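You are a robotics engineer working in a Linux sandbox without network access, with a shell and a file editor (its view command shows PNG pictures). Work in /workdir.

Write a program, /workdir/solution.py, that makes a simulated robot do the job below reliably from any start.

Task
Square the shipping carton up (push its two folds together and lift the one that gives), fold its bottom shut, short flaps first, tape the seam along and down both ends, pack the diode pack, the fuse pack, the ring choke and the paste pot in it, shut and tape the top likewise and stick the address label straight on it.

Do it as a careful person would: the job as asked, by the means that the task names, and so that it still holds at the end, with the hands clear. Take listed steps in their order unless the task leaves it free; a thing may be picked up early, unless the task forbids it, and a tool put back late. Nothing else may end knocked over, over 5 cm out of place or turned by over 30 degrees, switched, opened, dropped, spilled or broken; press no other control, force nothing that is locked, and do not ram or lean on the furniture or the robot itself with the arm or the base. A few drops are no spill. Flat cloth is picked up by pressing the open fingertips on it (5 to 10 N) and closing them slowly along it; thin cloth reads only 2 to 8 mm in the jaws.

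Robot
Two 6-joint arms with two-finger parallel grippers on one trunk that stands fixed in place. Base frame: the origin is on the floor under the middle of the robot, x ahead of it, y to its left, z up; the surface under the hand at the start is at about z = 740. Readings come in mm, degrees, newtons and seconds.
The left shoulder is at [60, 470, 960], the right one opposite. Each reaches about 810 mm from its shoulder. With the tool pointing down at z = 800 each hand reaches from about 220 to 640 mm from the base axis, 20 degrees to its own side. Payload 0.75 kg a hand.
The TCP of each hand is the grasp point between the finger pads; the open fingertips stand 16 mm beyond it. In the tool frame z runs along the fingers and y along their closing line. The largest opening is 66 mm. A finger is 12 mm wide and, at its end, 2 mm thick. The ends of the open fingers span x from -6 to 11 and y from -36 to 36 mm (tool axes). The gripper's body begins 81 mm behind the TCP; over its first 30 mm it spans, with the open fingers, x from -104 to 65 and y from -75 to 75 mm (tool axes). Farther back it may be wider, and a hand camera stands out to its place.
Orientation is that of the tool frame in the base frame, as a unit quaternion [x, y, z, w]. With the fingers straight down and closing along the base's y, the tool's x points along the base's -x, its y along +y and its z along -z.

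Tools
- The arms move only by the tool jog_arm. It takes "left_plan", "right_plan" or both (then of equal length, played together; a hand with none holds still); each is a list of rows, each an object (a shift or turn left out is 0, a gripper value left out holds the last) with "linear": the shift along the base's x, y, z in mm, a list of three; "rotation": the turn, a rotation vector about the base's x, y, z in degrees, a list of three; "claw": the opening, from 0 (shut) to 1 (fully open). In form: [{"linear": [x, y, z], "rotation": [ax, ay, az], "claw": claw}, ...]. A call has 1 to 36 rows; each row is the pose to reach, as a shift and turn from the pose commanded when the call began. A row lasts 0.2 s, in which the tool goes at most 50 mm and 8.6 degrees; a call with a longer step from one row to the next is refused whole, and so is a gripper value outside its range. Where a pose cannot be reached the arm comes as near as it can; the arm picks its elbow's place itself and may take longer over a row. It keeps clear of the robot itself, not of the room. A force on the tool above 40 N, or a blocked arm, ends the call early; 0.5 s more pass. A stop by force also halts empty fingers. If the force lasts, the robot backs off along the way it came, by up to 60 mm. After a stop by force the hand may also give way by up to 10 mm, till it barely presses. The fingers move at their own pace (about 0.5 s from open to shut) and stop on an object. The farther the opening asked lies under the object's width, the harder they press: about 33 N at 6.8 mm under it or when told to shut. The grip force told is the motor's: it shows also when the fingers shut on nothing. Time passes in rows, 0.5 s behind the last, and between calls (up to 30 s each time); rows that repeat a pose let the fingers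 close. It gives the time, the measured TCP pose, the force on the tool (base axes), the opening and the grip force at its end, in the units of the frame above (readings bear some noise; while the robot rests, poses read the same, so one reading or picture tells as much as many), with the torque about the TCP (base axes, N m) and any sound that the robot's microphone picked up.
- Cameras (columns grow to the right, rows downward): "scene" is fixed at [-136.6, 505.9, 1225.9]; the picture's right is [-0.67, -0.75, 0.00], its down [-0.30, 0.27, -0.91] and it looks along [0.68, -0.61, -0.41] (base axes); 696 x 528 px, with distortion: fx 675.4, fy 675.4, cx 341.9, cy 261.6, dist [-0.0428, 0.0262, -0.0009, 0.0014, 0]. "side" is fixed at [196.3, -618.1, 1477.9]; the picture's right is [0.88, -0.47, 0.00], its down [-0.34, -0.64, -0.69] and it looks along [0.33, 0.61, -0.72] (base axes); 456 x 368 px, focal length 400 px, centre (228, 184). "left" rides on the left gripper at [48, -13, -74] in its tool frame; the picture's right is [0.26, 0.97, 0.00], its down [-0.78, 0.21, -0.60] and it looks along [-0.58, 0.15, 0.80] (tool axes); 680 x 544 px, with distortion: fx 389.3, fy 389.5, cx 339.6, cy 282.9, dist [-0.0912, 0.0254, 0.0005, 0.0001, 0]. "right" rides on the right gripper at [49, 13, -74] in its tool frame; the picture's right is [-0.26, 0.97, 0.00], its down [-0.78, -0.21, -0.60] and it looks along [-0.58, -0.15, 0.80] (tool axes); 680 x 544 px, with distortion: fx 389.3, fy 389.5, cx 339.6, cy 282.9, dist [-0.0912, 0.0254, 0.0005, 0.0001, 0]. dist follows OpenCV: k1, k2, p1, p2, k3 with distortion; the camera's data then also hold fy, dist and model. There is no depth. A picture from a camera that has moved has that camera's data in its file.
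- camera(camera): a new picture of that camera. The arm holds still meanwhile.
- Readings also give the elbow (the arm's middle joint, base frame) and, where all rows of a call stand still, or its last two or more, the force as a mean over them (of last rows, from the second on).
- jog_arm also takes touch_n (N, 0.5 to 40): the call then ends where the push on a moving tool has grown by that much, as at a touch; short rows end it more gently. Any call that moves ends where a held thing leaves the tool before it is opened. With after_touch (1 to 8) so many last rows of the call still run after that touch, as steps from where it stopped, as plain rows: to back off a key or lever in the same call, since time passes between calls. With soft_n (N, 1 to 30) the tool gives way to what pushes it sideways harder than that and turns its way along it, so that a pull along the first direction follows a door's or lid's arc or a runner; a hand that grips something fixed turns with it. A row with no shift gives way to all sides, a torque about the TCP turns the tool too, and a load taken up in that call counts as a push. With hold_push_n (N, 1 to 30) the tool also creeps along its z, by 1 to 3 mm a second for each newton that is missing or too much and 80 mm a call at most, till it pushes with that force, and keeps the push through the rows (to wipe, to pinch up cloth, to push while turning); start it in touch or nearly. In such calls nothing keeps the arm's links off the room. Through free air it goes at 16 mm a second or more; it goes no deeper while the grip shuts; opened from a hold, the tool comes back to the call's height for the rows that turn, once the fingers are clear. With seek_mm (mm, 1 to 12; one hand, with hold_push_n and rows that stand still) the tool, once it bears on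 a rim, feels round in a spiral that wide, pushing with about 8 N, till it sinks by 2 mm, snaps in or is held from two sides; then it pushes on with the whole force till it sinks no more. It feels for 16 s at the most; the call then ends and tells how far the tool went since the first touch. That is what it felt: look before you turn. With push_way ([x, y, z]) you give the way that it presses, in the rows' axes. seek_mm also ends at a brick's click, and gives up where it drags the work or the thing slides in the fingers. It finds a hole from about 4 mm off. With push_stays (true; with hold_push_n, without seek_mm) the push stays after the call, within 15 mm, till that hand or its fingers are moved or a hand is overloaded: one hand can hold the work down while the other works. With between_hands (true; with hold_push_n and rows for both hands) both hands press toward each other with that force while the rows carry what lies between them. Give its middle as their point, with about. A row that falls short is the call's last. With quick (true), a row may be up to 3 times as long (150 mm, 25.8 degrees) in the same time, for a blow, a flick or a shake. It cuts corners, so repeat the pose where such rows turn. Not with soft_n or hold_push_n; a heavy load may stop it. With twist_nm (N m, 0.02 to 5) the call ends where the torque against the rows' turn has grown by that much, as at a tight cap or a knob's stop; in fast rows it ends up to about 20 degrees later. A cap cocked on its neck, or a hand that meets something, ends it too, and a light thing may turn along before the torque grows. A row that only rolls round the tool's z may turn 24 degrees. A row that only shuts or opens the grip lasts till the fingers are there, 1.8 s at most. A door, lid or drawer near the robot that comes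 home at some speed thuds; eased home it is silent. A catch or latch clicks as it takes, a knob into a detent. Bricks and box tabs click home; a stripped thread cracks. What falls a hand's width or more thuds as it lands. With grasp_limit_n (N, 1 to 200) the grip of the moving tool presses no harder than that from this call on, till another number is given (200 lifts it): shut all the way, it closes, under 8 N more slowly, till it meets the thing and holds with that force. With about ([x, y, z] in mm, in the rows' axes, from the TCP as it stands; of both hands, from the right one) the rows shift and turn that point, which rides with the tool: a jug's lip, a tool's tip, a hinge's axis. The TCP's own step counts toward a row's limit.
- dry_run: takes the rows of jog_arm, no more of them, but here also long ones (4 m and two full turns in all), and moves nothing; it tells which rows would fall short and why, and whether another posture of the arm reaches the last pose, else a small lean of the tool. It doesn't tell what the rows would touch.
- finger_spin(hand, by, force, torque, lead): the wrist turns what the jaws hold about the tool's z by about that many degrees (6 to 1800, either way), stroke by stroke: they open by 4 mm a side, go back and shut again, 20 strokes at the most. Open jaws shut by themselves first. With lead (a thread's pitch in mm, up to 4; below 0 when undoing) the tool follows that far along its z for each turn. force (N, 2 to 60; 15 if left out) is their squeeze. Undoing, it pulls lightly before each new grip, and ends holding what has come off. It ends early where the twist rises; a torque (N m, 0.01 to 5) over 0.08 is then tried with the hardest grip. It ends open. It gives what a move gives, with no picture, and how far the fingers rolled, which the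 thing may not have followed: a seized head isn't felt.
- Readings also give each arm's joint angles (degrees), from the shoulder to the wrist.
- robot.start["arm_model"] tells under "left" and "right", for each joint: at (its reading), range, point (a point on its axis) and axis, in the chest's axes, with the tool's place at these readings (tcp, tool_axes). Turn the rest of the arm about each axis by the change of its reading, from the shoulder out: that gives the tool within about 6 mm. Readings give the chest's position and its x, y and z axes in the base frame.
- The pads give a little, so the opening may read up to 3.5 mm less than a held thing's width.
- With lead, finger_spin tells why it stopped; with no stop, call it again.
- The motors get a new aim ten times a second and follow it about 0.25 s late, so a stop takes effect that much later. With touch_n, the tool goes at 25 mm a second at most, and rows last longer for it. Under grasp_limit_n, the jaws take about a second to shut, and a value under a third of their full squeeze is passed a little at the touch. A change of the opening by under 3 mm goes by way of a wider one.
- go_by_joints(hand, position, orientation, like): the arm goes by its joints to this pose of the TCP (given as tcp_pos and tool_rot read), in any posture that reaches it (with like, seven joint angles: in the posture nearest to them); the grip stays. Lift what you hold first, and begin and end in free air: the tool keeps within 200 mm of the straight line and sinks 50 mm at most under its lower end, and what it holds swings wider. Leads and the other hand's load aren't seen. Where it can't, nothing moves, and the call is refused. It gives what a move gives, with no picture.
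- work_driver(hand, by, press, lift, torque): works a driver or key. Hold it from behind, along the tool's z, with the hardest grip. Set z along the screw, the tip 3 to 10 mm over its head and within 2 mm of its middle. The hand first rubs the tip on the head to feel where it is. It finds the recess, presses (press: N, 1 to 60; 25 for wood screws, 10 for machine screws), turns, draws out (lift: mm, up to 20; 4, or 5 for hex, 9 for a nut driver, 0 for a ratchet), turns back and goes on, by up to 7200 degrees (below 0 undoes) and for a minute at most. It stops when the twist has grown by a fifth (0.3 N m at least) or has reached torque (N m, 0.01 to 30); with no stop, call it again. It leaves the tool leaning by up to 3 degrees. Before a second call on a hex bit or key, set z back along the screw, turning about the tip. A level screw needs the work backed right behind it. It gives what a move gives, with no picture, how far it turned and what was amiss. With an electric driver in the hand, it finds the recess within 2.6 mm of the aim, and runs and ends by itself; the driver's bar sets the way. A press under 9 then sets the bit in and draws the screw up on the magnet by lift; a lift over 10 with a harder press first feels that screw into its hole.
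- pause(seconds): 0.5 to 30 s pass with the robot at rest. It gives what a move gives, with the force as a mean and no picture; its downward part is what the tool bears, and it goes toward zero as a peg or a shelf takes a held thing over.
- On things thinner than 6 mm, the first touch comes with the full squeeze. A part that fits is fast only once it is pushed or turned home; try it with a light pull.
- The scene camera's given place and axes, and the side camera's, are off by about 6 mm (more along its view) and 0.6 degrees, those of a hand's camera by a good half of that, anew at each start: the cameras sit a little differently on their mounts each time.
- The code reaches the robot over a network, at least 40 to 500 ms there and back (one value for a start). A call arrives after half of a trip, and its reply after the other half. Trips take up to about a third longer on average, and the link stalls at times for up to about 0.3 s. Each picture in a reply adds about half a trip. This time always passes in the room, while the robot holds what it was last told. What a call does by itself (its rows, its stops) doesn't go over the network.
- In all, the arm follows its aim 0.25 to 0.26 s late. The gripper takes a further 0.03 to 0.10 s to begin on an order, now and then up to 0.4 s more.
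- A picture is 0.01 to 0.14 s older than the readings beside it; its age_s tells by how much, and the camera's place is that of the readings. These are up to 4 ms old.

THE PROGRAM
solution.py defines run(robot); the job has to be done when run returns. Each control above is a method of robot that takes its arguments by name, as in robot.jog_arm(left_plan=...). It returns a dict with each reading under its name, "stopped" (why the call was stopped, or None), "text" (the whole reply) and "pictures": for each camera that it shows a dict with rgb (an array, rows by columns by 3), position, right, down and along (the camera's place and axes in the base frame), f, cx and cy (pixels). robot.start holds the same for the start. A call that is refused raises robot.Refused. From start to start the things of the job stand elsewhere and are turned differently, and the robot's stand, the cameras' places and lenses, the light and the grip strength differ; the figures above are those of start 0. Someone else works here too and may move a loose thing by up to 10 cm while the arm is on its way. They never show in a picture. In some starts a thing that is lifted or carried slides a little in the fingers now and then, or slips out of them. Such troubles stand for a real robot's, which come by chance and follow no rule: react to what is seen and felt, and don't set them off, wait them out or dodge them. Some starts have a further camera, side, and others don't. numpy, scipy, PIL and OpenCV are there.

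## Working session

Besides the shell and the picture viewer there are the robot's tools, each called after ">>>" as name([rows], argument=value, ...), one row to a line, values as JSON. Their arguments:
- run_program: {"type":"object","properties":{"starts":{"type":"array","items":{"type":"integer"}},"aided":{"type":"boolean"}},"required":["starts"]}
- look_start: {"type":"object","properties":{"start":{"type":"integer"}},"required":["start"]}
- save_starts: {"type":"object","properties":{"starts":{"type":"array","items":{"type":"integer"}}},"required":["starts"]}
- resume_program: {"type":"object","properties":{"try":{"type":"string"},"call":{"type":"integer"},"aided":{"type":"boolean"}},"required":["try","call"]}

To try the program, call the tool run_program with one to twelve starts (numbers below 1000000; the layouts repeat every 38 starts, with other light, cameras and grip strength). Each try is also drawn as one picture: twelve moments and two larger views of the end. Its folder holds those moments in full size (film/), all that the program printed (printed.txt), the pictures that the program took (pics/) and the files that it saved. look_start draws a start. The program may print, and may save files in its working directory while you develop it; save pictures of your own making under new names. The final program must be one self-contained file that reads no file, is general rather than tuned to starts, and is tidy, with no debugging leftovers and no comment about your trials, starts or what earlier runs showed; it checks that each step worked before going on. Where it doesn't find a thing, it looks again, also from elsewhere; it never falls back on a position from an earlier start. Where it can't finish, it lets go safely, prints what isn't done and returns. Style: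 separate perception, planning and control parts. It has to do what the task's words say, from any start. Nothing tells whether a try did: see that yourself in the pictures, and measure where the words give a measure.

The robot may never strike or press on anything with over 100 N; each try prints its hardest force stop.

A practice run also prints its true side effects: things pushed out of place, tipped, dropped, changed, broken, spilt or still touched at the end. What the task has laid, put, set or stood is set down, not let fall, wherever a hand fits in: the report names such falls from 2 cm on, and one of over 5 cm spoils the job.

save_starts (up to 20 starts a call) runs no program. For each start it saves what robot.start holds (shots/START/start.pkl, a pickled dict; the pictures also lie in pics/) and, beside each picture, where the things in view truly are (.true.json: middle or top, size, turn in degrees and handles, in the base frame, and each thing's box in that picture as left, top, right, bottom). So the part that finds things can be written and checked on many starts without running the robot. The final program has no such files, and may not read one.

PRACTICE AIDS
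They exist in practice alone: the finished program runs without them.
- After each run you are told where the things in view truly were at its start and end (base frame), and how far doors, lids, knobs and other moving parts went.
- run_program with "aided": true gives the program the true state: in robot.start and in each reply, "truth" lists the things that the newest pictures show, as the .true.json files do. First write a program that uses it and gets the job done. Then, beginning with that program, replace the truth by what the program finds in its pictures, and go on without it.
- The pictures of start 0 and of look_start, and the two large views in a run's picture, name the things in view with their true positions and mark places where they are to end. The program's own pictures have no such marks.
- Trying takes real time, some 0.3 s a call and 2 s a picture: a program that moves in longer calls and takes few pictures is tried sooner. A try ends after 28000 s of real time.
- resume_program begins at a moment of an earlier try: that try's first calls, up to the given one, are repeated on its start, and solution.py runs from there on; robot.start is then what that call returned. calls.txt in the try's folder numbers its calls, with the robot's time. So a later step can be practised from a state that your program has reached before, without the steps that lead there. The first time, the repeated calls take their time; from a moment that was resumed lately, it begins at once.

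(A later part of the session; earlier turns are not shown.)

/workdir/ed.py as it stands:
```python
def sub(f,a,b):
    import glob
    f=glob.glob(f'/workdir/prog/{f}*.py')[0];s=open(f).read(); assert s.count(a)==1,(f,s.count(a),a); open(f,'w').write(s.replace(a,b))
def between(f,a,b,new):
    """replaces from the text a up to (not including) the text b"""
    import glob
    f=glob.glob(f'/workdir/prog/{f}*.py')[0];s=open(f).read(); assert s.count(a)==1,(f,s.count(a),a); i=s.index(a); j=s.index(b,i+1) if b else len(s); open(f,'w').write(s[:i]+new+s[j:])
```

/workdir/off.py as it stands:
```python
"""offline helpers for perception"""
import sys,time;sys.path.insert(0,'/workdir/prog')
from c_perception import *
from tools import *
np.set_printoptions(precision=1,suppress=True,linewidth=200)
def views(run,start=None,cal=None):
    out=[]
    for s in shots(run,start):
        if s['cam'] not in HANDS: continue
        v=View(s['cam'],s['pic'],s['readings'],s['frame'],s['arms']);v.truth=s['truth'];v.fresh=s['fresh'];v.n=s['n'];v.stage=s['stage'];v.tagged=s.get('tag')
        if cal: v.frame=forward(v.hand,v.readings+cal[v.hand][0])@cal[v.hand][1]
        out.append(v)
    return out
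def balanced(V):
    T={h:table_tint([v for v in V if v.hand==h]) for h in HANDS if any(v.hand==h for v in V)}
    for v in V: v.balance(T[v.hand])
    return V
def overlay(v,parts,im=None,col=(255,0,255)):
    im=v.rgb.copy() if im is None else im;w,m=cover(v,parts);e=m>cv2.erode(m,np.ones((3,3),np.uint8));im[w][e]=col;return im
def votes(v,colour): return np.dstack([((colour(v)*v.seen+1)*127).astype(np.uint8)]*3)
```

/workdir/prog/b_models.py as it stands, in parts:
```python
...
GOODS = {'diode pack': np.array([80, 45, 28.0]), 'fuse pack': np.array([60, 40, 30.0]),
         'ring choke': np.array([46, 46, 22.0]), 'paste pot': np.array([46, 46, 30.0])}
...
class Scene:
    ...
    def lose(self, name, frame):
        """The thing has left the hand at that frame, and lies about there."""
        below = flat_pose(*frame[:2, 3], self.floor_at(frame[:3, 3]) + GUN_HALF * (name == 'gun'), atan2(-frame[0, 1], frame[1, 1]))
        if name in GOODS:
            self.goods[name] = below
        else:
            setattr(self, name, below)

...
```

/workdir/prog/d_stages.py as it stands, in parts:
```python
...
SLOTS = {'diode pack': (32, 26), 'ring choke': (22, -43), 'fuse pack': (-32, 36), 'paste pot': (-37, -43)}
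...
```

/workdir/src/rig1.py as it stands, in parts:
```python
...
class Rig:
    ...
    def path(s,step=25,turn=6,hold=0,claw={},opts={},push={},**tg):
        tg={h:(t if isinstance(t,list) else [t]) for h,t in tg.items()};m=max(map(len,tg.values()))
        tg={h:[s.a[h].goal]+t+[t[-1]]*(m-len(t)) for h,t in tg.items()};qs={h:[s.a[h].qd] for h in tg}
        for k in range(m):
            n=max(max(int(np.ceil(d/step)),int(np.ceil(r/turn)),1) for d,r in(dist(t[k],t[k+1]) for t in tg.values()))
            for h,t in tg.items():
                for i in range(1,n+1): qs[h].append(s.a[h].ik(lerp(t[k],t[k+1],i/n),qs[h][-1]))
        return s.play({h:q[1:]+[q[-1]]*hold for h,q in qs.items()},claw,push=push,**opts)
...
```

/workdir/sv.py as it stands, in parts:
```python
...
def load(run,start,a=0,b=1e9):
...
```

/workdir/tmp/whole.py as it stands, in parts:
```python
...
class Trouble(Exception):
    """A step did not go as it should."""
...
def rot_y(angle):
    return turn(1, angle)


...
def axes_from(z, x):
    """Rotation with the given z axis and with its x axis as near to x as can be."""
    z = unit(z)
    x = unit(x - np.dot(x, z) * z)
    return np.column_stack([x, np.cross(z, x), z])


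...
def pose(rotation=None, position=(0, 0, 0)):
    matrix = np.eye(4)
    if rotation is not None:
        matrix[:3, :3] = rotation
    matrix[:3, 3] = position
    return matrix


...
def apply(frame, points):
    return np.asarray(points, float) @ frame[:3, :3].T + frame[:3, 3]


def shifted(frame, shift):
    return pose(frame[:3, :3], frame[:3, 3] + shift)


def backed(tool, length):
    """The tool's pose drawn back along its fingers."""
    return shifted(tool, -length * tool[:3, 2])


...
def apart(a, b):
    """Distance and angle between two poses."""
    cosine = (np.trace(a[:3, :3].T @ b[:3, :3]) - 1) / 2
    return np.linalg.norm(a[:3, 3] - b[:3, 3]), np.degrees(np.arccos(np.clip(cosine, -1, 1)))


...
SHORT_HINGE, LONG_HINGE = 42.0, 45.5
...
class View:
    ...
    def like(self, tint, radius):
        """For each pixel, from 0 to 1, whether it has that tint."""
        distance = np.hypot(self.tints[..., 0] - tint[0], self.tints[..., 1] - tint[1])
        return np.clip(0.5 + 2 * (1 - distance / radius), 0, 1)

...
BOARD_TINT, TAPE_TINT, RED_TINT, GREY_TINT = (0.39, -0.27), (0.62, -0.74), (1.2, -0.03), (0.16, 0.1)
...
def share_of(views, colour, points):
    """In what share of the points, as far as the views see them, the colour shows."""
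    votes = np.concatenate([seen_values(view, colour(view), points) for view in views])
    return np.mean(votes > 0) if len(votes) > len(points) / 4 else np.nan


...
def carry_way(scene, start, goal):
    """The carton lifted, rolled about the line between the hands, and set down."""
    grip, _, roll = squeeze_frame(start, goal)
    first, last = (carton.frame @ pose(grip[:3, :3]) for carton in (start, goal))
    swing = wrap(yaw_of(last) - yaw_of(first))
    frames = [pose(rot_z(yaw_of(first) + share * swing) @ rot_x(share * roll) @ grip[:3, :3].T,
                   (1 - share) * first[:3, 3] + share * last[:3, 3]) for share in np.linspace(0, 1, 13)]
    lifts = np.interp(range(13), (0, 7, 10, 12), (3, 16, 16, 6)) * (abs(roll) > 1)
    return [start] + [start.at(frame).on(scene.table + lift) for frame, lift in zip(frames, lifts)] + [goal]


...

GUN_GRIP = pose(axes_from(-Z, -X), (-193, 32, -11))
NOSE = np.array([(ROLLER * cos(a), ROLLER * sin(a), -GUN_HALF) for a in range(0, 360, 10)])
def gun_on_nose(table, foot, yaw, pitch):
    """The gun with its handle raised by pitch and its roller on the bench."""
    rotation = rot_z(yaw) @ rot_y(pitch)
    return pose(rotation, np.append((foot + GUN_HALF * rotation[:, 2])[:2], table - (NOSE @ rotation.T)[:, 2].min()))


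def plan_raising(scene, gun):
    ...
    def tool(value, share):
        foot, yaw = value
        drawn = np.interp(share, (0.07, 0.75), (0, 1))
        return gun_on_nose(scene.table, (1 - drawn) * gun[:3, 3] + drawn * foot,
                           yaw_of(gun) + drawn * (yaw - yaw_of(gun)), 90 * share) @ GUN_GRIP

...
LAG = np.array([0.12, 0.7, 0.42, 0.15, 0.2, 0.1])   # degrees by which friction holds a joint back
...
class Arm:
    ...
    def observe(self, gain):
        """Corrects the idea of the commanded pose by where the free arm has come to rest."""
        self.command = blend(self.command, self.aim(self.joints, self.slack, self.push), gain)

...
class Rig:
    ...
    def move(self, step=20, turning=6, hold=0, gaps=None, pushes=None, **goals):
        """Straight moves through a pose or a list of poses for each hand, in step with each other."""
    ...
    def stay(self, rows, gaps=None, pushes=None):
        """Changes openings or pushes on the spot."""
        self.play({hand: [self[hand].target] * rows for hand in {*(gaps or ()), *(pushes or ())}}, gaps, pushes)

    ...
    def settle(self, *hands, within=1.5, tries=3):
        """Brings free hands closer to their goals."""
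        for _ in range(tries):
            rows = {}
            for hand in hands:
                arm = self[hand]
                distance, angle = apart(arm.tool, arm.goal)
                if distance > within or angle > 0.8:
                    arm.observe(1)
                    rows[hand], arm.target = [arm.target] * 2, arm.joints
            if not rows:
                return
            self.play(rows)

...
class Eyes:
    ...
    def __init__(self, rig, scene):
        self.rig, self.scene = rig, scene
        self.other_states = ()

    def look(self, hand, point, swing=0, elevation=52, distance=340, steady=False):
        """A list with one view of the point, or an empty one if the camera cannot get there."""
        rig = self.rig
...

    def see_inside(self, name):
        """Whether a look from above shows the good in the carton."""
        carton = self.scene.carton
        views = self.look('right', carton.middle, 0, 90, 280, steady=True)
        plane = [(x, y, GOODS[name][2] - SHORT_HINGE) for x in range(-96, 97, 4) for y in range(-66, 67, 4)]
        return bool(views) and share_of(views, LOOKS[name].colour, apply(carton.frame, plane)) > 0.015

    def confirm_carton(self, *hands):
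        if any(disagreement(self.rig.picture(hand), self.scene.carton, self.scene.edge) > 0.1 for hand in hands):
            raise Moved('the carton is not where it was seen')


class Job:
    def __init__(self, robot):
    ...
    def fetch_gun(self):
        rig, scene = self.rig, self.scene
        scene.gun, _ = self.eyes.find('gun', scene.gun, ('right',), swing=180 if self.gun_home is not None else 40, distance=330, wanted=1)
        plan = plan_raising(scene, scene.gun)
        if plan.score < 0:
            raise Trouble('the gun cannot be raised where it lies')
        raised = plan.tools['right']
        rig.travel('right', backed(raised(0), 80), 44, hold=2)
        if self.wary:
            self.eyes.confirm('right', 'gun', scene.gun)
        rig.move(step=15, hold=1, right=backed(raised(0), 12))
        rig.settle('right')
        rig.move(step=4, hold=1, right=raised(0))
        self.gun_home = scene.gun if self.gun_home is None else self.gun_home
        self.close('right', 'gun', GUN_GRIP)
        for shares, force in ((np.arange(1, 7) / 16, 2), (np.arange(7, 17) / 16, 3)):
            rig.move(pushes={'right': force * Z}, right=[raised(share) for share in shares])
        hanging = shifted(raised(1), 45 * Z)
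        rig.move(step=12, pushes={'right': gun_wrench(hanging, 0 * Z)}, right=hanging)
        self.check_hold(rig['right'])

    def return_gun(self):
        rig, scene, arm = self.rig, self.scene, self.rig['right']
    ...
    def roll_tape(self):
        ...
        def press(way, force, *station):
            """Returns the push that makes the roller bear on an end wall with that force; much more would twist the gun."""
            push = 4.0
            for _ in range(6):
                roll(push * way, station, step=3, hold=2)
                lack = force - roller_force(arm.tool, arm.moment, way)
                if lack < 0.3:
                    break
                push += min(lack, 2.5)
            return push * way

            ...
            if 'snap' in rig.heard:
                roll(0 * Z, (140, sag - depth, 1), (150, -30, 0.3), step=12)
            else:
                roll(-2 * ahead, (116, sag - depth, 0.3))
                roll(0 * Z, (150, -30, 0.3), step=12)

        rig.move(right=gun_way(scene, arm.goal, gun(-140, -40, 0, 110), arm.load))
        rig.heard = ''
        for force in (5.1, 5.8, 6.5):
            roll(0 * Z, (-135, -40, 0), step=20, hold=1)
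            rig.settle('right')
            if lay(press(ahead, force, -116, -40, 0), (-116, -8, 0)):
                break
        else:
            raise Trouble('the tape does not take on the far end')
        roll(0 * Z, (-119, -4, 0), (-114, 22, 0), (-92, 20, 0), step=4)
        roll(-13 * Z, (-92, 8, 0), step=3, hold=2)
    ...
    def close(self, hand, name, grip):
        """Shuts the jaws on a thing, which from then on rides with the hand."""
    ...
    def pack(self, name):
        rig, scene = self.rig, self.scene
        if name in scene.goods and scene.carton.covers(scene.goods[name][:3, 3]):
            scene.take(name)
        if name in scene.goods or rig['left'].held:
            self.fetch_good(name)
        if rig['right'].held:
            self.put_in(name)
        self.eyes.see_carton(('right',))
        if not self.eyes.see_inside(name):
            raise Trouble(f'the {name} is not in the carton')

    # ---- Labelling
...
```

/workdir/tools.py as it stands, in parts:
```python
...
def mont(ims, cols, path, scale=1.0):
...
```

View /workdir/tmp/a.png

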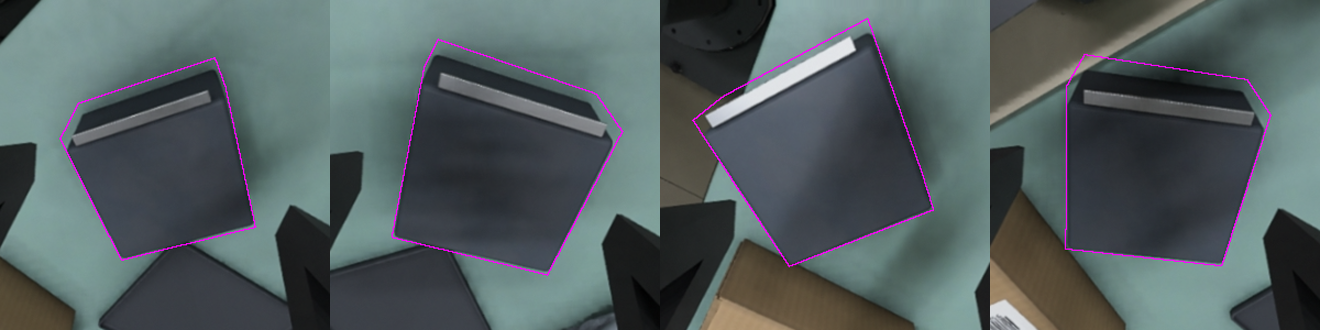

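```bash
cd /workdir && python - <<'E'
from sv import *
V=load(70,15,251,251)+load(70,30,281,281)
ims=[v.rgb for v in V]
for f in ('runs/031_start0/pics/231_right.png','runs/036_start0/pics/272_scene.png'):
    import glob
    g=glob.glob('runs/03[1-6]_start0/pics/'+f.split('/')[-1]);print(g)
    ims.append(cv2.imread(g[0])[...,::-1].copy())
ims=[cv2.resize(i,(680,544)) for i in ims]
mont(ims,2,'tmp/a.png',0.9)
E
```

```text
['runs/031_start0/pics/231_right.png']
['runs/036_start0/pics/272_scene.png']
```

View /workdir/tmp/a.png

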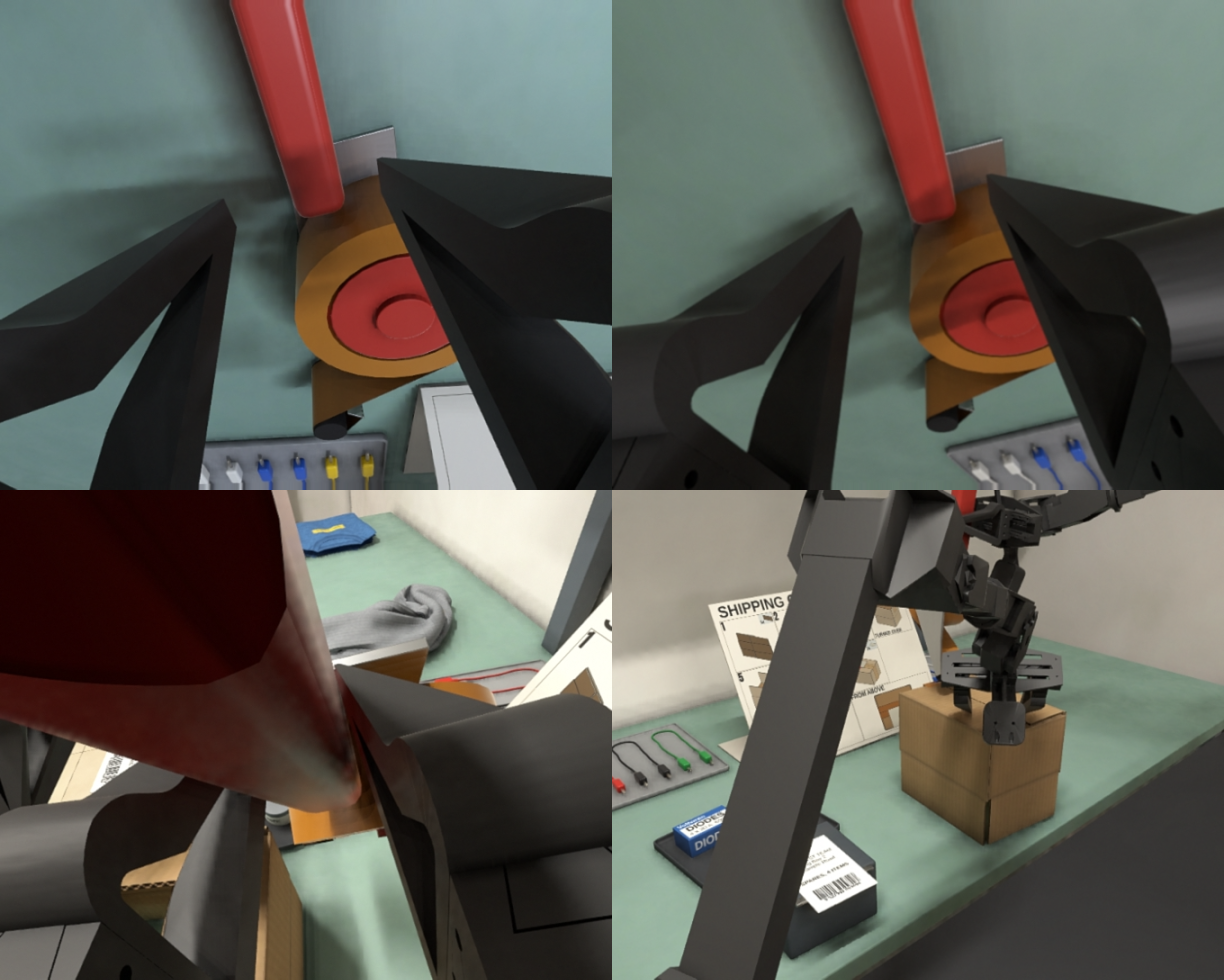

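```bash
cd /workdir; sed -n '/^def filled/,/^def fit/p' prog/c_perception.py | head -150; grep -n "def share_of" -A12 prog/c_perception.py; python - <<'E'
from sv import *
ims=[]
for s in (1,12,23):
    V=[v for v in load(70,s) if 'see_inside' in v.tag]
    for v in V[:4]:
        ims.append(tag(v.rgb[80:460,130:560].copy(),f'{s} {v.n} {v.stage}'))
mont(ims,4,'tmp/a.png',0.75)
E
```

```text
def filled(votes):
    """The patches that have the votes, with their holes filled and with the pixel that blur takes from their edge."""
    mask = cv2.morphologyEx((votes > 0.5).astype(np.uint8), cv2.MORPH_CLOSE, np.ones((7, 7), np.uint8))
    outlines, _ = cv2.findContours(mask, cv2.RETR_EXTERNAL, cv2.CHAIN_APPROX_SIMPLE)
    return 2 * cv2.dilate(cv2.drawContours(mask, outlines, -1, 1, -1), np.ones((3, 3), np.uint8)).astype(np.float32) - 1


def pack_colour(lit, shaded):
    def colour(view):
        own = np.maximum(view.like(lit, 0.62), view.like(shaded, 0.2) * (1 - view.above(-0.8))) * view.above(-2.2)
        close = cv2.dilate(cv2.erode(own, np.ones((3, 3), np.uint8)), np.ones((45, 45), np.uint8))
        return filled(np.maximum(own, view.like((0.2, 0.05), 0.16) * view.above(0) * close))
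    return colour


def choke_colour(view):
    return filled(view.like((0.55, -1.25), 0.8) * view.above(-2.6) * (1 - view.like(FUSE_TINT, 0.3)))


def pot_colour(view):
    """Grey, and lighter than the grey tray if that lies round it."""
    mat = view.like((0, 0), 0.07)
    on_mat = np.clip(4 * cv2.blur(mat, (151, 151)) - 1, 0, 1)
    grey = view.like(GREY_TINT, 0.1 + 0.03 * on_mat) * (1 - mat) * view.seen
    around = cv2.blur(grey * np.clip(view.light + 1, -0.5, 0.5), (151, 151)) - 1 - 0.7 * on_mat
    return 2 * cv2.morphologyEx(grey * view.above(around + 0.23), cv2.MORPH_CLOSE, np.ones((9, 9), np.uint8)) - 1


def disc(centre, radius, heights):
    return np.array([(centre[0] + radius * cos(a), centre[1] + radius * sin(a), z) for a in range(0, 360, 20) for z in heights])


def brick(low, high):
    return corners(block(WORLD, low, high))


@dataclass
class Looks:
    """How a rigid thing shows: its colour, convex parts in its frame, and the height of its outline."""
    colour: object
    parts: list
    height: float
    period: int = 360
    good_fit: float = 0.5

    @property
    def centre(self):
        return np.append(np.mean([part[:, :2].mean(0) for part in self.parts], axis=0), 0)

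    def centred(self):
        return replace(self, parts=[part - self.centre for part in self.parts])


def pack_looks(name, *tints):
    return Looks(pack_colour(*tints), [corners(standing(WORLD, GOODS[name]))], GOODS[name][2] * 0.7, 180, 0.45)


LOOKS = {'diode pack': pack_looks('diode pack', DIODE_TINT, (-0.08, 0.4)), 'fuse pack': pack_looks('fuse pack', FUSE_TINT, FUSE_TINT),
         'ring choke': Looks(choke_colour, [disc((0, 0), 22, (3, 21))], 14, 10, 0.42),
         'paste pot': Looks(pot_colour, [disc((0, 0), 22.5, (6, 30))], 25, 10, 0.45),
         'label': Looks(label_colour, [corners(standing(WORLD, np.append(LABEL_SIZE, 0.3)))], 0, 180),
         'tray': Looks(dark_colour, [corners(standing(WORLD, TRAY_SIZE))], 8, 180),
         'feeder': Looks(dark_colour, [corners(standing(WORLD, FEEDER_SIZE))], 55, 180, 0.35),
         'gun': Looks(red_colour, [disc((-107, 59), 36.7, (23.5,)), brick((-296, 22, -14), (-167, 42, 13))], 15),
         'flat carton': Looks(board_colour, [corners(solid) for solid in flat_carton(WORLD).blocks()], 6, 180)}


def cover(view, parts):
    """A window of the picture and the mask, in it, of the convex parts."""
    outlines = [view.project(part) for part in parts]
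    spread = np.vstack(outlines)
    low = np.clip(spread.min(0) - 12, 0, np.subtract(PICTURE, 1)).astype(int)
    high = np.clip(spread.max(0) + 12, low + 1, PICTURE).astype(int)
    mask = np.zeros((high - low)[::-1], np.uint8)
    for outline in outlines:
        cv2.fillConvexPoly(mask, cv2.convexHull(((outline - low) * 8).astype(np.int32)), 1, cv2.LINE_8, 3)
    return np.s_[low[1]:high[1], low[0]:high[0]], mask


def fit(views, colour, shape, steps, rounds=6):
422:def share_of(views, colour, points):
423-    """In what share of the points, as far as the views see them, the colour shows."""
424-    votes = np.concatenate([seen_values(view, colour(view), points) for view in views])
425-    return np.mean(votes > 0) if len(votes) > len(points) / 4 else np.nan
```

View /workdir/tmp/a.png

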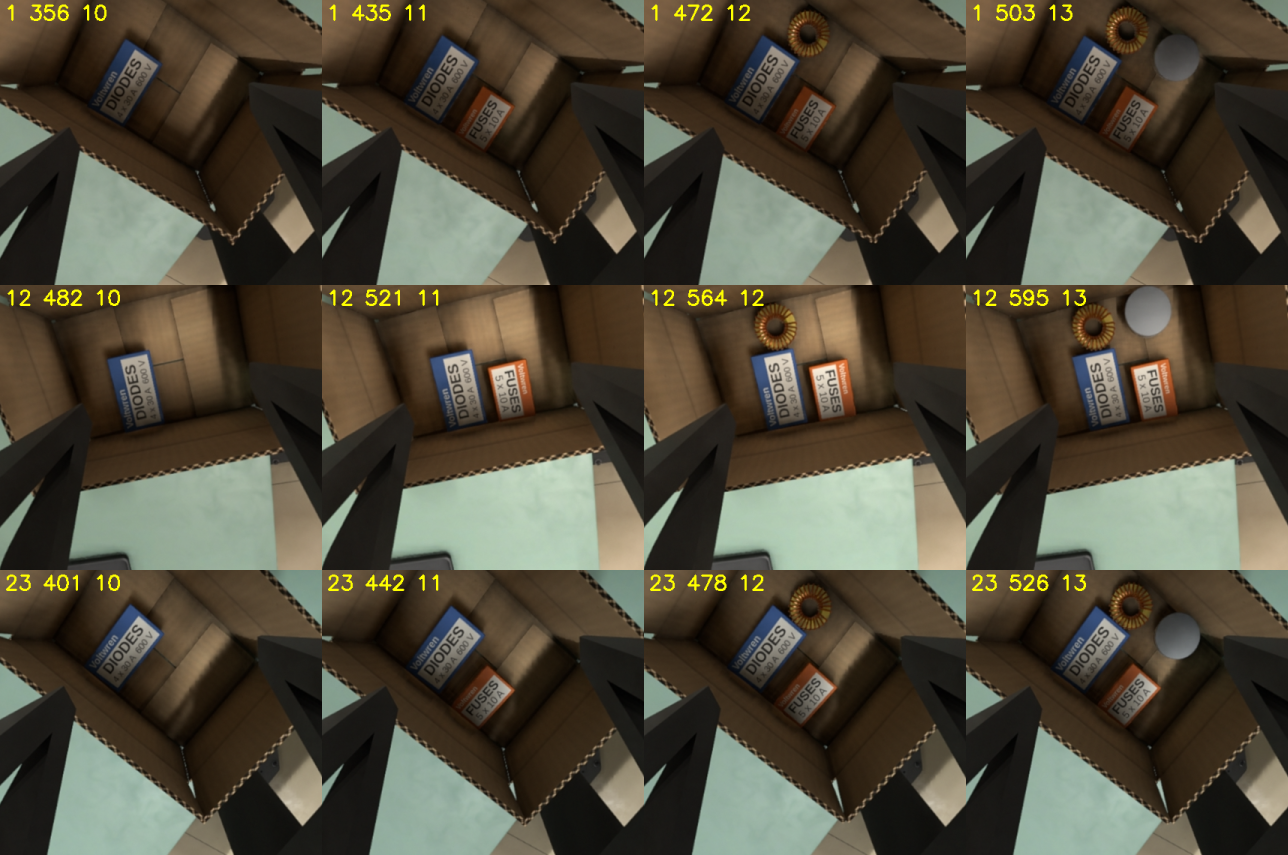

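```bash
cd /workdir && sed -n 1,75p prog/c_perception.py; grep -n "def seen_values" -A10 prog/c_perception.py; grep -n "def board_colour" -A22 prog/c_perception.py
```

```text
from b_models import *


# ======================================================================================
# Perception: the hand cameras' pictures, their calibration, and models fitted to colours
# ======================================================================================

FOCAL, CENTRE, PICTURE = 365.0, np.array([340.0, 283.0]), (680, 544)


class View:
    """A hand camera's picture, freed of distortion, with the pixels that the arms may hide."""

    def __init__(self, hand, picture, readings, frame, arms):
        self.hand, self.readings, self.frame = hand, readings, frame
        lens = np.array([[picture['f'], 0, picture['cx']], [0, picture.get('fy', picture['f']), picture['cy']], [0, 0, 1]])
        ideal = np.array([[FOCAL, 0, CENTRE[0]], [0, FOCAL, CENTRE[1]], [0, 0, 1]])
        maps = cv2.initUndistortRectifyMap(lens, np.array(picture.get('dist', np.zeros(5)), float), None, ideal, PICTURE, cv2.CV_32FC1)
        self.rgb = cv2.remap(picture['rgb'], *maps, cv2.INTER_LINEAR, borderMode=cv2.BORDER_REPLICATE)
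        inside = cv2.remap(np.ones(picture['rgb'].shape[:2], np.uint8), *maps, cv2.INTER_NEAREST)
        dark = cv2.dilate((cv2.blur(self.rgb, (3, 3)).max(-1) < 75).astype(np.uint8), np.ones((5, 5), np.uint8))
        self.seen = inside > (dark & self.covered(arms))
        red, green, blue = cv2.split(np.log(cv2.GaussianBlur(self.rgb, (0, 0), 0.7).astype(np.float32) + 4))
        self.tints, self.light = np.dstack([red - green, blue - green]), green

    def covered(self, balls):
        """The mask of the pixels in front of which the balls lie."""
        mask = np.zeros(PICTURE[::-1], np.uint8)
        for centre, radius in zip(apply(inverse(self.frame), balls[:, :3]), balls[:, 3]):
            if centre[2] > radius + 25 and np.abs(centre[:2]).max() < 2 * centre[2]:
                pixel = CENTRE + FOCAL * centre[:2] / centre[2]
                cv2.circle(mask, tuple(pixel.astype(int)), int(FOCAL * (radius + 6) * np.linalg.norm(centre) / centre[2] ** 2), 1, -1)
        return mask

    def balance(self, table_tint):
        """From here on colours and brightness are told against the bench mat's."""
        self.tints -= table_tint
        mat = self.seen & (self.like((0, 0), 0.08) > 0.5)
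        self.light -= np.percentile(self.light[mat], 60) if mat.sum() > 2000 else 5.0
        return self

    def like(self, tint, radius):
        """For each pixel, from 0 to 1, whether it has that tint."""
        distance = np.hypot(self.tints[..., 0] - tint[0], self.tints[..., 1] - tint[1])
        return np.clip(0.5 + 2 * (1 - distance / radius), 0, 1)

    def above(self, light):
        return np.clip(0.5 + (self.light - light) / 0.2, 0, 1)

    def project(self, points):
        local = (np.asarray(points, float) - self.frame[:3, 3]) @ self.frame[:3, :3]
        return CENTRE + FOCAL * local[..., :2] / np.maximum(local[..., 2:], 20)

    def rays(self, pixels):
        flat = (np.asarray(pixels, float) - CENTRE) / FOCAL
        rays = np.concatenate([flat, np.ones(flat.shape[:-1] + (1,))], -1) @ self.frame[:3, :3].T
        return rays / np.linalg.norm(rays, axis=-1, keepdims=True)


def find_tracks(views):
    """Spots that several pictures show. For each sighting: the spot's number, the view's, and the pixel."""
    sift, matcher = cv2.SIFT_create(1200, contrastThreshold=0.025, enable_precise_upscale=True), cv2.BFMatcher()
    pixels, looks = [], []
    for view in views:
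        mask = cv2.erode(view.seen.astype(np.uint8), np.ones((15, 15), np.uint8))
        spots, described = sift.detectAndCompute(cv2.cvtColor(view.rgb, cv2.COLOR_RGB2GRAY), mask)
        pixels.append(np.array([spot.pt for spot in spots]).reshape(-1, 2))
        looks.append(np.sqrt(described / described.sum(1, keepdims=True)) if len(spots) > 10 else None)
    starts = np.cumsum([0] + [len(found) for found in pixels])
    pairs = []
    for a, b in itertools.combinations([k for k, look in enumerate(looks) if look is not None], 2):
        matches = np.array([(best.queryIdx, best.trainIdx) for best, second in matcher.knnMatch(looks[a], looks[b], 2)
                            if best.distance < 0.78 * second.distance], int).reshape(-1, 2)
        normal = np.cross(views[a].rays(pixels[a][matches[:, 0]]), unit(views[b].frame[:3, 3] - views[a].frame[:3, 3]))
        matches = matches[np.abs((normal * views[b].rays(pixels[b][matches[:, 1]])).sum(1)) < sin(14)]
415:def seen_values(view, image, points):
416-    """The image's values at those of the points that the view sees."""
417-    pixels = view.project(points).round().astype(int)
418-    columns, rows = pixels[((pixels >= 0) & (pixels < PICTURE)).all(1)].T
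419-    return image[rows, columns][view.seen[rows, columns]]
420-
421-
422-def share_of(views, colour, points):
423-    """In what share of the points, as far as the views see them, the colour shows."""
424-    votes = np.concatenate([seen_values(view, colour(view), points) for view in views])
425-    return np.mean(votes > 0) if len(votes) > len(points) / 4 else np.nan
171:def board_colour(view):
172-    unsure = np.maximum(view.like(TAPE_TINT, 0.35), view.like(RED_TINT, 0.5))
173-    return np.minimum(2 * view.like(BOARD_TINT, 0.23) - 1 + unsure, 1) * view.above(-1.6)
174-
175-
176-def red_colour(view):
177-    return 2 * view.like(RED_TINT, 0.6) * view.above(-2.2) - 1
178-
179-
180-def paper(view):
181-    return view.like((0.2, 0.05), 0.13) * view.above(0.12)
182-
183-
184-def label_colour(view):
185-    return 2 * cv2.morphologyEx(paper(view), cv2.MORPH_CLOSE, np.ones((7, 7), np.uint8)) - 1
186-
187-
188-def dark_colour(view):
189-    return view.like(GREY_TINT, 0.11) * (1 - view.above(-0.3)) - view.like((0, 0), 0.09)
190-
191-
192-def bench_colour(view):
193-    unsure = np.maximum.reduce([view.like(BOARD_TINT, 0.15), view.like(TAPE_TINT, 0.35), view.like(RED_TINT, 0.6)])
```

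```bash
cd /workdir && cat > tmp/t10.py <<'E'
import sys;sys.path.insert(0,'/workdir')
from sv import *
def foreign(view):
    return 0.5-view.like(BOARD_TINT,R)
for s in (1,3,8,10,12,15,23,30):
    V=[v for v in load(70,s) if 'see_inside' in v.tag]
    out=[]
    for R in (0.25,0.33):
      row=[]
      for v in V:
        c=v.scene.carton
        plane=[(x,y,28-SHORT_HINGE) for x in range(-80,81,3) for y in range(-56,57,3)]
        row.append(share_of([v],foreign,apply(c.frame,plane)))
      out.append(' '.join(f'{v.stage}:{r*100:.1f}' for v,r in zip(V,row)))
    print(s,' | '.join(out))
E
python tmp/t10.py
```

```text
1 10:29.2 11:34.4 12:41.1 13:48.2 | 10:20.8 11:22.6 12:27.7 13:35.1
3 10:23.8 11:36.9 12:41.9 13:53.6 | 10:19.2 11:28.1 12:32.6 13:43.3
8 10:25.4 11:33.5 12:39.2 13:45.7 | 10:17.4 11:26.6 12:30.9 13:38.3
10  | 
12 10:25.5 11:36.0 12:42.0 13:50.9 | 10:19.0 11:27.8 12:33.0 13:43.2
15 10:26.1 11:35.0 12:43.1 13:50.7 | 10:17.5 11:24.5 12:30.8 13:38.7
23 10:28.4 11:41.7 12:45.9 13:51.9 | 10:19.2 11:29.2 12:33.0 13:40.9
30 10:24.1 | 10:14.6
```

```bash
cd /workdir && grep -n "def plan_placing" -A22 prog/d_stages.py; sed -n 208,265p prog/b_models.py; cat >> tmp/t10.py <<'E'
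from d_stages import SLOTS
R=0.25
for s in (1,3,8,12,15,23,30):
    V=[v for v in load(70,s) if 'see_inside' in v.tag]
    print(s,' | '.join(' '.join(f"{share_of([v],foreign,apply(v.scene.carton.frame,[(SLOTS[n][0]+x,SLOTS[n][1]+y,GOODS[n][2]-SHORT_HINGE) for x in range(-18,19,3) for y in range(-18,19,3)])):.2f}" for n in GOODS) for v in V))
E
python tmp/t10.py | tail -7
```

```text
693:def plan_placing(scene, carton, name):
694-    """The hand enters steeply and near the middle, and leans over once its camera is between the flaps.
695-
696-    The tool takes the height above the slot.
697-    """
698-    along, across = SLOTS[name]
699-    grip, tilt = packing_grip(name), (abs(along) - 14) / 2
700-
701-    def tool(_, height):
702-        steeper, inward, nearer = (np.interp(height, (0, 16, 36), shares) for shares in ((0, 6, 12), (0, 4, 8), (0, 0, 0.5)))
703-        rotation = rot_y(-np.sign(along) * tilt * (1 - nearer)) @ rot_z(-90 * np.sign(across))
704-        floor = -SHORT_HINGE + 4 + GOODS[name][1] / 2 * sin(tilt)
705-        tip = apply(pose(rotation, (along * (1 - nearer), across - np.sign(across) * inward, floor + height)) @ grip, FINGERTIP)
706-        return carton.frame @ with_tip_at(rotation @ rot_y(-steeper) @ grip[:3, :3], tip)
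707-
708-    return plan_hands(replace(scene, goods={}), [(170,), (36,), (0,)], None, Wish('right', tool, [(0, None)], FULL_GAP, standoff=0))
709-
710-
711-def packing_scores(scene, carton, names):
712-    yield clearance(scene, [carton]).min()
713-    for name in names:
714-        yield plan_placing(scene, carton, name).score
715-    yield plan_handover(replace(scene, carton=carton), 'diode pack', [(0, grip_of('diode pack', 34, roll, 8)) for roll in (0, 180)]).score
    """What is known of the room. Until a part of it is seen, a generous block stands for it."""
    table: float = 741.0
    edge: np.ndarray = field(default_factory=lambda: flat_pose(280, -475, 741, 0))
    card: list = field(default_factory=lambda: [block(WORLD, (630, -600, 740), (900, 500, 1020))])
    carton: Carton = None
    gun: np.ndarray = None
    feeder: np.ndarray = None
    label: np.ndarray = None
    tray: np.ndarray = None
    goods: dict = field(default_factory=dict)

    def solids(self):
        found = {'table': [block(self.edge, (0, -600, -100), (900, 1500, 0))], 'card': self.card,
                 'stand': [block(WORLD, (-300, -700, 600), (170, 700, 835))]
                 + [block(pose(None, place), (-55, -55, -130), (55, 55, 25)) for place in SHOULDER.values()]}
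        if self.carton is not None:
            found['carton'] = self.carton.blocks()
        if self.gun is not None:
            found['gun'] = [block(self.gun, *extent) for extent in GUN_BLOCKS]
        if self.feeder is not None:
            found['feeder'] = [standing(self.feeder, FEEDER_SIZE), block(self.feeder, (-63, -52, 68), (-55, 52, 75))]
        if self.label is not None:
            found['label'] = [standing(self.label, np.append(LABEL_SIZE, 2))]
        if self.tray is not None:
            found['tray'] = [standing(self.tray, TRAY_SIZE)]
        found.update({name: [standing(frame, GOODS[name])] for name, frame in self.goods.items()})
        if self.feeder is None or self.carton is None:
            found['unseen'] = [block(WORLD, (240, -800, 740), (900, 500, self.table + 90))]
        return found

    def floor_at(self, point):
        on_tray = (np.abs(apply(inverse(self.tray), point)[:2]) < TRAY_SIZE[:2] / 2).all()
        return self.table + TRAY_FLOOR * on_tray

    def shift_feeder(self, shift):
        self.feeder = shifted(self.feeder, shift)
        self.label = None if self.label is None else shifted(self.label, shift)

    def take(self, name):
        """The thing is in a hand now."""
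        if name in GOODS:
            self.goods.pop(name, None)
        else:
            setattr(self, name, None)

    def lose(self, name, frame):
        """The thing has left the hand at that frame, and lies about there."""
        below = flat_pose(*frame[:2, 3], self.floor_at(frame[:3, 3]) + GUN_HALF * (name == 'gun'), atan2(-frame[0, 1], frame[1, 1]))
        if name in GOODS:
            self.goods[name] = below
        else:
            setattr(self, name, below)

    def only(self, *names):
        return [solid for name in names for solid in self.solids()[name]]

    def blocks(self, *spared):
        return [solid for name, solids in self.solids().items() if name not in spared for solid in solids]
1 0.71 0.43 0.00 0.00 | 0.67 0.58 0.00 0.00 | 0.79 0.68 0.63 0.00 | 0.77 0.65 0.69 0.93
3 0.99 0.00 0.00 0.04 | 1.00 0.86 0.00 0.03 | 1.00 0.86 0.51 0.04 | 1.00 0.86 0.50 0.91
8 0.86 0.22 0.00 0.00 | 0.91 0.70 0.00 0.00 | 0.97 0.75 0.67 0.00 | 0.96 0.75 0.67 0.95
12 1.00 0.02 0.00 0.00 | 1.00 0.76 0.00 0.00 | 1.00 0.78 0.67 0.00 | 1.00 0.77 0.71 0.94
15 0.92 0.00 0.00 0.03 | 0.89 0.86 0.00 0.02 | 0.88 0.86 0.66 0.02 | 0.89 0.89 0.67 0.96
23 0.97 0.10 0.00 0.00 | 0.98 0.82 0.00 0.00 | 0.92 0.87 0.66 0.00 | 0.94 0.87 0.67 0.95
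30 0.86 0.03 0.00 0.13
```

```bash
cd /workdir && cat ed.py && python - <<'E'
from ed import *
sub('d_s',"GUN_GRIP = pose(axes_from(-Z, -X), (-193, 32, -11))","""GUN_GRIP = pose(rot_y(4) @ axes_from(-Z, -X), (-197, 32, -11))     # the lean lets the roller bear on its whole width
HANDLE_GAP = 20.7                                                   # jaws that sit well on the handle shut closer than this""")
sub('d_s',"""        return gun_on_nose(scene.table, (1 - drawn) * gun[:3, 3] + drawn * foot,""","""        bearing = np.interp(share, (0, 0.2, 0.65, 1), (0, 3.5, 3.5, 0))
        return gun_on_nose(scene.table - bearing, (1 - drawn) * gun[:3, 3] + drawn * foot,""")
sub('d_s',"(3, 16, 16, 6)","(3, 24, 22, 6)")
sub('f_',"""        rig.move(step=15, hold=1, right=backed(raised(0), 12))
        rig.settle('right')
        rig.move(step=4, hold=1, right=raised(0))
        self.gun_home = scene.gun if self.gun_home is None else self.gun_home
        self.close('right', 'gun', GUN_GRIP)
""","""        rig.move(step=15, hold=1, right=backed(raised(0), 12))
        self.gun_home = scene.gun if self.gun_home is None else self.gun_home
        for setback in (0, 2, 4):
            rig.settle('right')
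            rig.move(step=4, hold=1, right=shifted(raised(0), -setback * scene.gun[:3, 0]))
            rig.stay(5, gaps={'right': 0})
            if rig['right'].gap < HANDLE_GAP or setback == 4:
                break
            rig.stay(3, gaps={'right': 44})
            rig.move(step=6, hold=1, right=backed(rig['right'].goal, 12))
        self.close('right', 'gun', GUN_GRIP)
""")
sub('f_',"""                if lack < 0.3:
                    break""","""                if lack < (0.8 if 'rip' in rig.heard else 0.3):
                    break""")
sub('f_',"for force in (5.1, 5.8, 6.5):","for force in (5.1, 5.6):")
sub('e_',"""        for _ in range(tries):
            rows = {}
            for hand in hands:
                arm = self[hand]
                distance, angle = apart(arm.tool, arm.goal)
                if distance > within or angle > 0.8:
                    arm.observe(1)
""","""        for again in range(tries):
            rows = {}
            for hand in hands:
                arm = self[hand]
                distance, angle = apart(arm.tool, arm.goal)
                if distance > within or angle > 0.8:
                    lack = (arm.target - arm.joints) / LAG
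                    overshot = (lack * arm.slack < 0) & (again > 0)     # such a joint has less friction than was allowed for
                    arm.slack = arm.slack + overshot * np.clip(lack, -1, 1)
                    arm.observe(1)
""")
between('f_',"    def see_inside(self, name):","    def confirm_carton",'''    def see_inside(self, name):
        """Whether a look from above shows the good in its place in the carton, or more on its floor than the last look did."""
        carton = self.scene.carton
        views = self.look('right', carton.middle, 0, 90, 280, steady=True)
        if not views:
            raise Trouble('the camera cannot look into the carton')
        slot, floor = (share_of(views, other_than_board, apply(carton.frame, patch(middle, half, GOODS[name][2] - SHORT_HINGE)))
                       for middle, half in ((SLOTS[name], (18, 18)), ((0, 0), (80, 56))))
        inside = slot > 0.3 or floor > self.filled + 0.03
        self.filled = floor if inside else self.filled
        return inside

''')
sub('f_',"""        self.other_states = ()

    def look""","""        self.other_states = ()
        self.filled = 0.15

    def look""")
sub('f_',"""        if not self.eyes.see_inside(name):
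            raise""","""        if not self.eyes.see_inside(name):
            scene.lose(name, shifted(scene.carton.frame, 150 * Y))
            raise""")
sub('c_',"def red_colour(view):","""def other_than_board(view):
    return 0.5 - view.like(BOARD_TINT, 0.25)


def red_colour(view):""")
sub('c_',"def share_of(views","""def patch(middle, half, height):
    \"\"\"Points that fill a level rectangle.\"\"\"
    return np.array([(middle[0] + x, middle[1] + y, height) for x in range(-half[0], half[0] + 1, 3) for y in range(-half[1], half[1] + 1, 3)])


def share_of(views""")
E
grep -n "see_inside\|share_of" fake.py; grep -n "def covers" -A4 prog/b_models.py; sed -n 1,200p fake.py
```

```text
def sub(f,a,b):
    import glob
    f=glob.glob(f'/workdir/prog/{f}*.py')[0];s=open(f).read(); assert s.count(a)==1,(f,s.count(a),a); open(f,'w').write(s.replace(a,b))
def between(f,a,b,new):
    """replaces from the text a up to (not including) the text b"""
    import glob
    f=glob.glob(f'/workdir/prog/{f}*.py')[0];s=open(f).read(); assert s.count(a)==1,(f,s.count(a),a); i=s.index(a); j=s.index(b,i+1) if b else len(s); open(f,'w').write(s[:i]+new+s[j:])
53:    G['roller_force']=lambda *a:6.4;G['find_edge']=lambda *a:F['edge'];G['giving_way']=lambda v,m:m;G['share_of']=lambda *a:1
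142:    def covers(self, point):
143-        return (np.abs(apply(inverse(self.frame), point)[:2]) < OUTER[:2]).all()
144-
145-    def at(self, frame):
146-        return replace(self, frame=frame)
"""Offline stand-in for the robot: the arms simply go where they are told."""
import sys,pickle,time,traceback,os
os.system('cd /workdir; cp solution.py tmp/keep.py; python build.py final; cp tmp/keep.py solution.py') if __name__=='__main__' and 'nobuild' not in os.environ else 0
G={};exec(compile(open('/workdir/tmp/whole.py').read(),'/workdir/tmp/whole.py','exec'),G);globals().update({k:v for k,v in G.items() if k!='__name__'})
np.set_printoptions(precision=1,suppress=True,linewidth=200)
LAY=pickle.load(open('/workdir/tmp/layouts.pkl','rb'))
class Fake:
    class Refused(Exception): pass
    def __init__(s,n): s.start=pickle.load(open(f'/workdir/shots/{n}/start.pkl','rb'))
COUNT=dict(calls=0,rows=0,pics=0);VERBOSE='v' in os.environ
def play(self,rows,gaps=None,pushes=None):
    n=max(map(len,rows.values()));COUNT['calls']+=(n+35)//36;COUNT['rows']+=n
    for h,w in rows.items():
        a=self[h];w=np.array(w);m=joint_margin(w).min()
        if m<-3: print('   margin',h,round(m),w[joint_margin(w).argmin()].round(),[f.name for f in traceback.extract_stack()[-5:-2]])
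        tools=[a.aim(q,0,np.zeros(6)) for q in np.vstack([a.target,w])]
        d=np.max([apart(p,q) for p,q in zip(tools,tools[1:])],axis=0)
        if d[0]>48 or d[1]>8.3: print('   step',h,d,[f.name for f in traceback.extract_stack()[-5:-2]])
        a.target=w[-1];a.readings=w[-1]-a.offsets
        if gaps and h in gaps: a.opening=gaps[h];a.gap=gaps[h] or (22 if a.held and a.held[0]=='gun' else 40)
    self.heard+='rip'
def picture(self,c): COUNT['pics']+=1
def feel_down(self,*hands): self.move(**{h:shifted(self[h].goal,-6*Z) for h in hands})
Rig.play=play;Rig.picture=picture;Rig.wait=lambda s,t:None;Rig.feel_down=feel_down
def truth(n):
    T=LAY[n];F={}
    def fr(k,z,dy=0): return flat_pose(*T[k]['centre'][:2],z,T[k]['yaw']+dy)
    F['flat carton']=fr('c',740)@pose(None,(70,0,0))
    F['label']=fr('address label',815,90) if 'address label' in T else fr('label feeder',815,90)@pose(None,(-26,0,0)) if 'label feeder' in T else flat_pose(344,214,815,0)
    have=[k for k in GOODS if k in T]
    off={'diode pack':(-42,38),'fuse pack':(55,38),'ring choke':(-45,-38),'paste pot':(50,-38)}
    F['tray']=fr('goods tray',740) if 'goods tray' in T else fr(have[0],740)@pose(None,(*(-np.array(off[have[0]])),0)) if have else flat_pose(560,200,740,-83)
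    for k in GOODS: F[k]=fr(k,745) if k in T else F['tray']@pose(None,(*off[k],5))
    if 'red tape gun' in T: F['gun']=fr('red tape gun',769)@pose(None,(142.6,-47.5,0))
    else: F['gun']=flat_pose(480,min(flat_carton(F['flat carton']).points()[:,1].min()-95,-440),769,8)@pose(None,(142.6,-47.5,0))
    F['card']=[block(flat_pose(*(np.array(T['carton leaflet']['centre'][:2])-(96,0) if 'carton leaflet' in T else (680,-110)),740,0)@pose(rot_y(30)),(0,-225,-20),(40,225,305))]
    F['edge']=flat_pose({5:330,9:230,15:230,24:230,27:230,36:230,37:230,4:230}.get(n,280),-200,740,0)
    return F
def make(n):
    F=truth(n);job=Job(Fake(n))
    def cal(): job.scene.card=F['card']
    job.calibrate=cal
    def find(self,name,near,hands,reach=130,swing=180,rise=0,distance=340,wanted=2,views=()):
        views=[];first=job.scene.carton is None
        for (side,far),hand in zip(VIEWPOINTS,itertools.cycle(hands)):
            views+=self.look(hand,apply(near,LOOKS[name].centre),side,66,distance*far)
            if len(views)>=wanted: return (F[name] if first else near),views
        raise Trouble('cannot look at '+name)
    Eyes.find=find
    G['locate']=lambda views,name,near,*a:(F[name] if job.scene.carton is None else near,1)
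    G['locate_carton']=lambda views,c,*a:(c,1 if views else -1)
    G['wedge_depth']=lambda *a:0
    G['roller_force']=lambda *a:6.4;G['find_edge']=lambda *a:F['edge'];G['giving_way']=lambda v,m:m;G['share_of']=lambda *a:1
    for k in dir(Eyes):
        if k.startswith('confirm'): setattr(Eyes,k,lambda *a,**k:COUNT.update(pics=COUNT['pics']+1))
    return job
def surveyed(n):
    job=make(n);job.calibrate();job.survey();return job
def rich(x):
    if isinstance(x,tuple) and len(x)==3 and isinstance(x[0],str) and x[0]=='@':
        o=object.__new__(G[x[1]]); vars(o).update({k:rich(v) for k,v in x[2].items()}); return o
    if isinstance(x,dict): return {k:rich(v) for k,v in x.items()}
    if isinstance(x,list): return [rich(v) for v in x]
    return x
def resumed(run,n,k):
    job=make(n%38);was=rich(pickle.load(open(f'/workdir/runs/{run:03d}_start{n}/states.pkl','rb'))[k][1]);vars(job.scene).update(vars(was.scene))
    for h in HANDS: vars(job.rig[h]).update(vars(was.rig[h]))
    vars(job.eyes).update(vars(was.eyes)); vars(job).update({k:v for k,v in vars(was).items() if k not in('rig','scene','eyes')});return job
def gaps(job,h):
    a=job.rig[h];c,r=arm_balls(h,a.target,a.tool_balls());o=job.rig[OTHER[h]].balls()
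    return a.target.round(),{k:round(float(block_gaps(c,r,v))) for k,v in job.scene.solids().items() if block_gaps(c,r,v)<40},round(float(ball_gaps(c,r,*o)))
def where(c): return f'({c.middle[0]:.0f},{c.middle[1]:.0f},{yaw_of(c.frame):.0f})' if c is not None else ''
if __name__=='__main__':
    _sh=Job.shove_feeder
    Job.shove_feeder=lambda self,sh:(LOG.append(f'shove{sh[:2].round()}'),_sh(self,sh))
    for k in ('drag','draw','carry'):
        def w(self,goal,f=getattr(Job,k),k=k):
            LOG.append(k+where(goal));return f(self,goal)
        setattr(Job,k,w)
    for n in map(int,sys.argv[1:]):
        job=make(n);t0=time.process_time();LOG=[]
        for k in COUNT: COUNT[k]=0
        for k,(name,stage) in enumerate(job.stages()):
            t=time.process_time()
            try: stage()
            except Exception as e:
                print(n,'FAIL',k,name,LOG,traceback.format_exc(limit=-3) if not isinstance(e,Trouble) or VERBOSE else (e,[f.name for f in traceback.extract_tb(e.__traceback__)[1:]]));pickle.dump(G['vars'](job.scene) if 0 else 0,open('/dev/null','wb'));break
            LOG.append(f'[{k}:{time.process_time()-t:.0f}s]')
        else: print(n,'ok',' '.join(LOG),COUNT,f'{time.process_time()-t0:.0f}s')
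```

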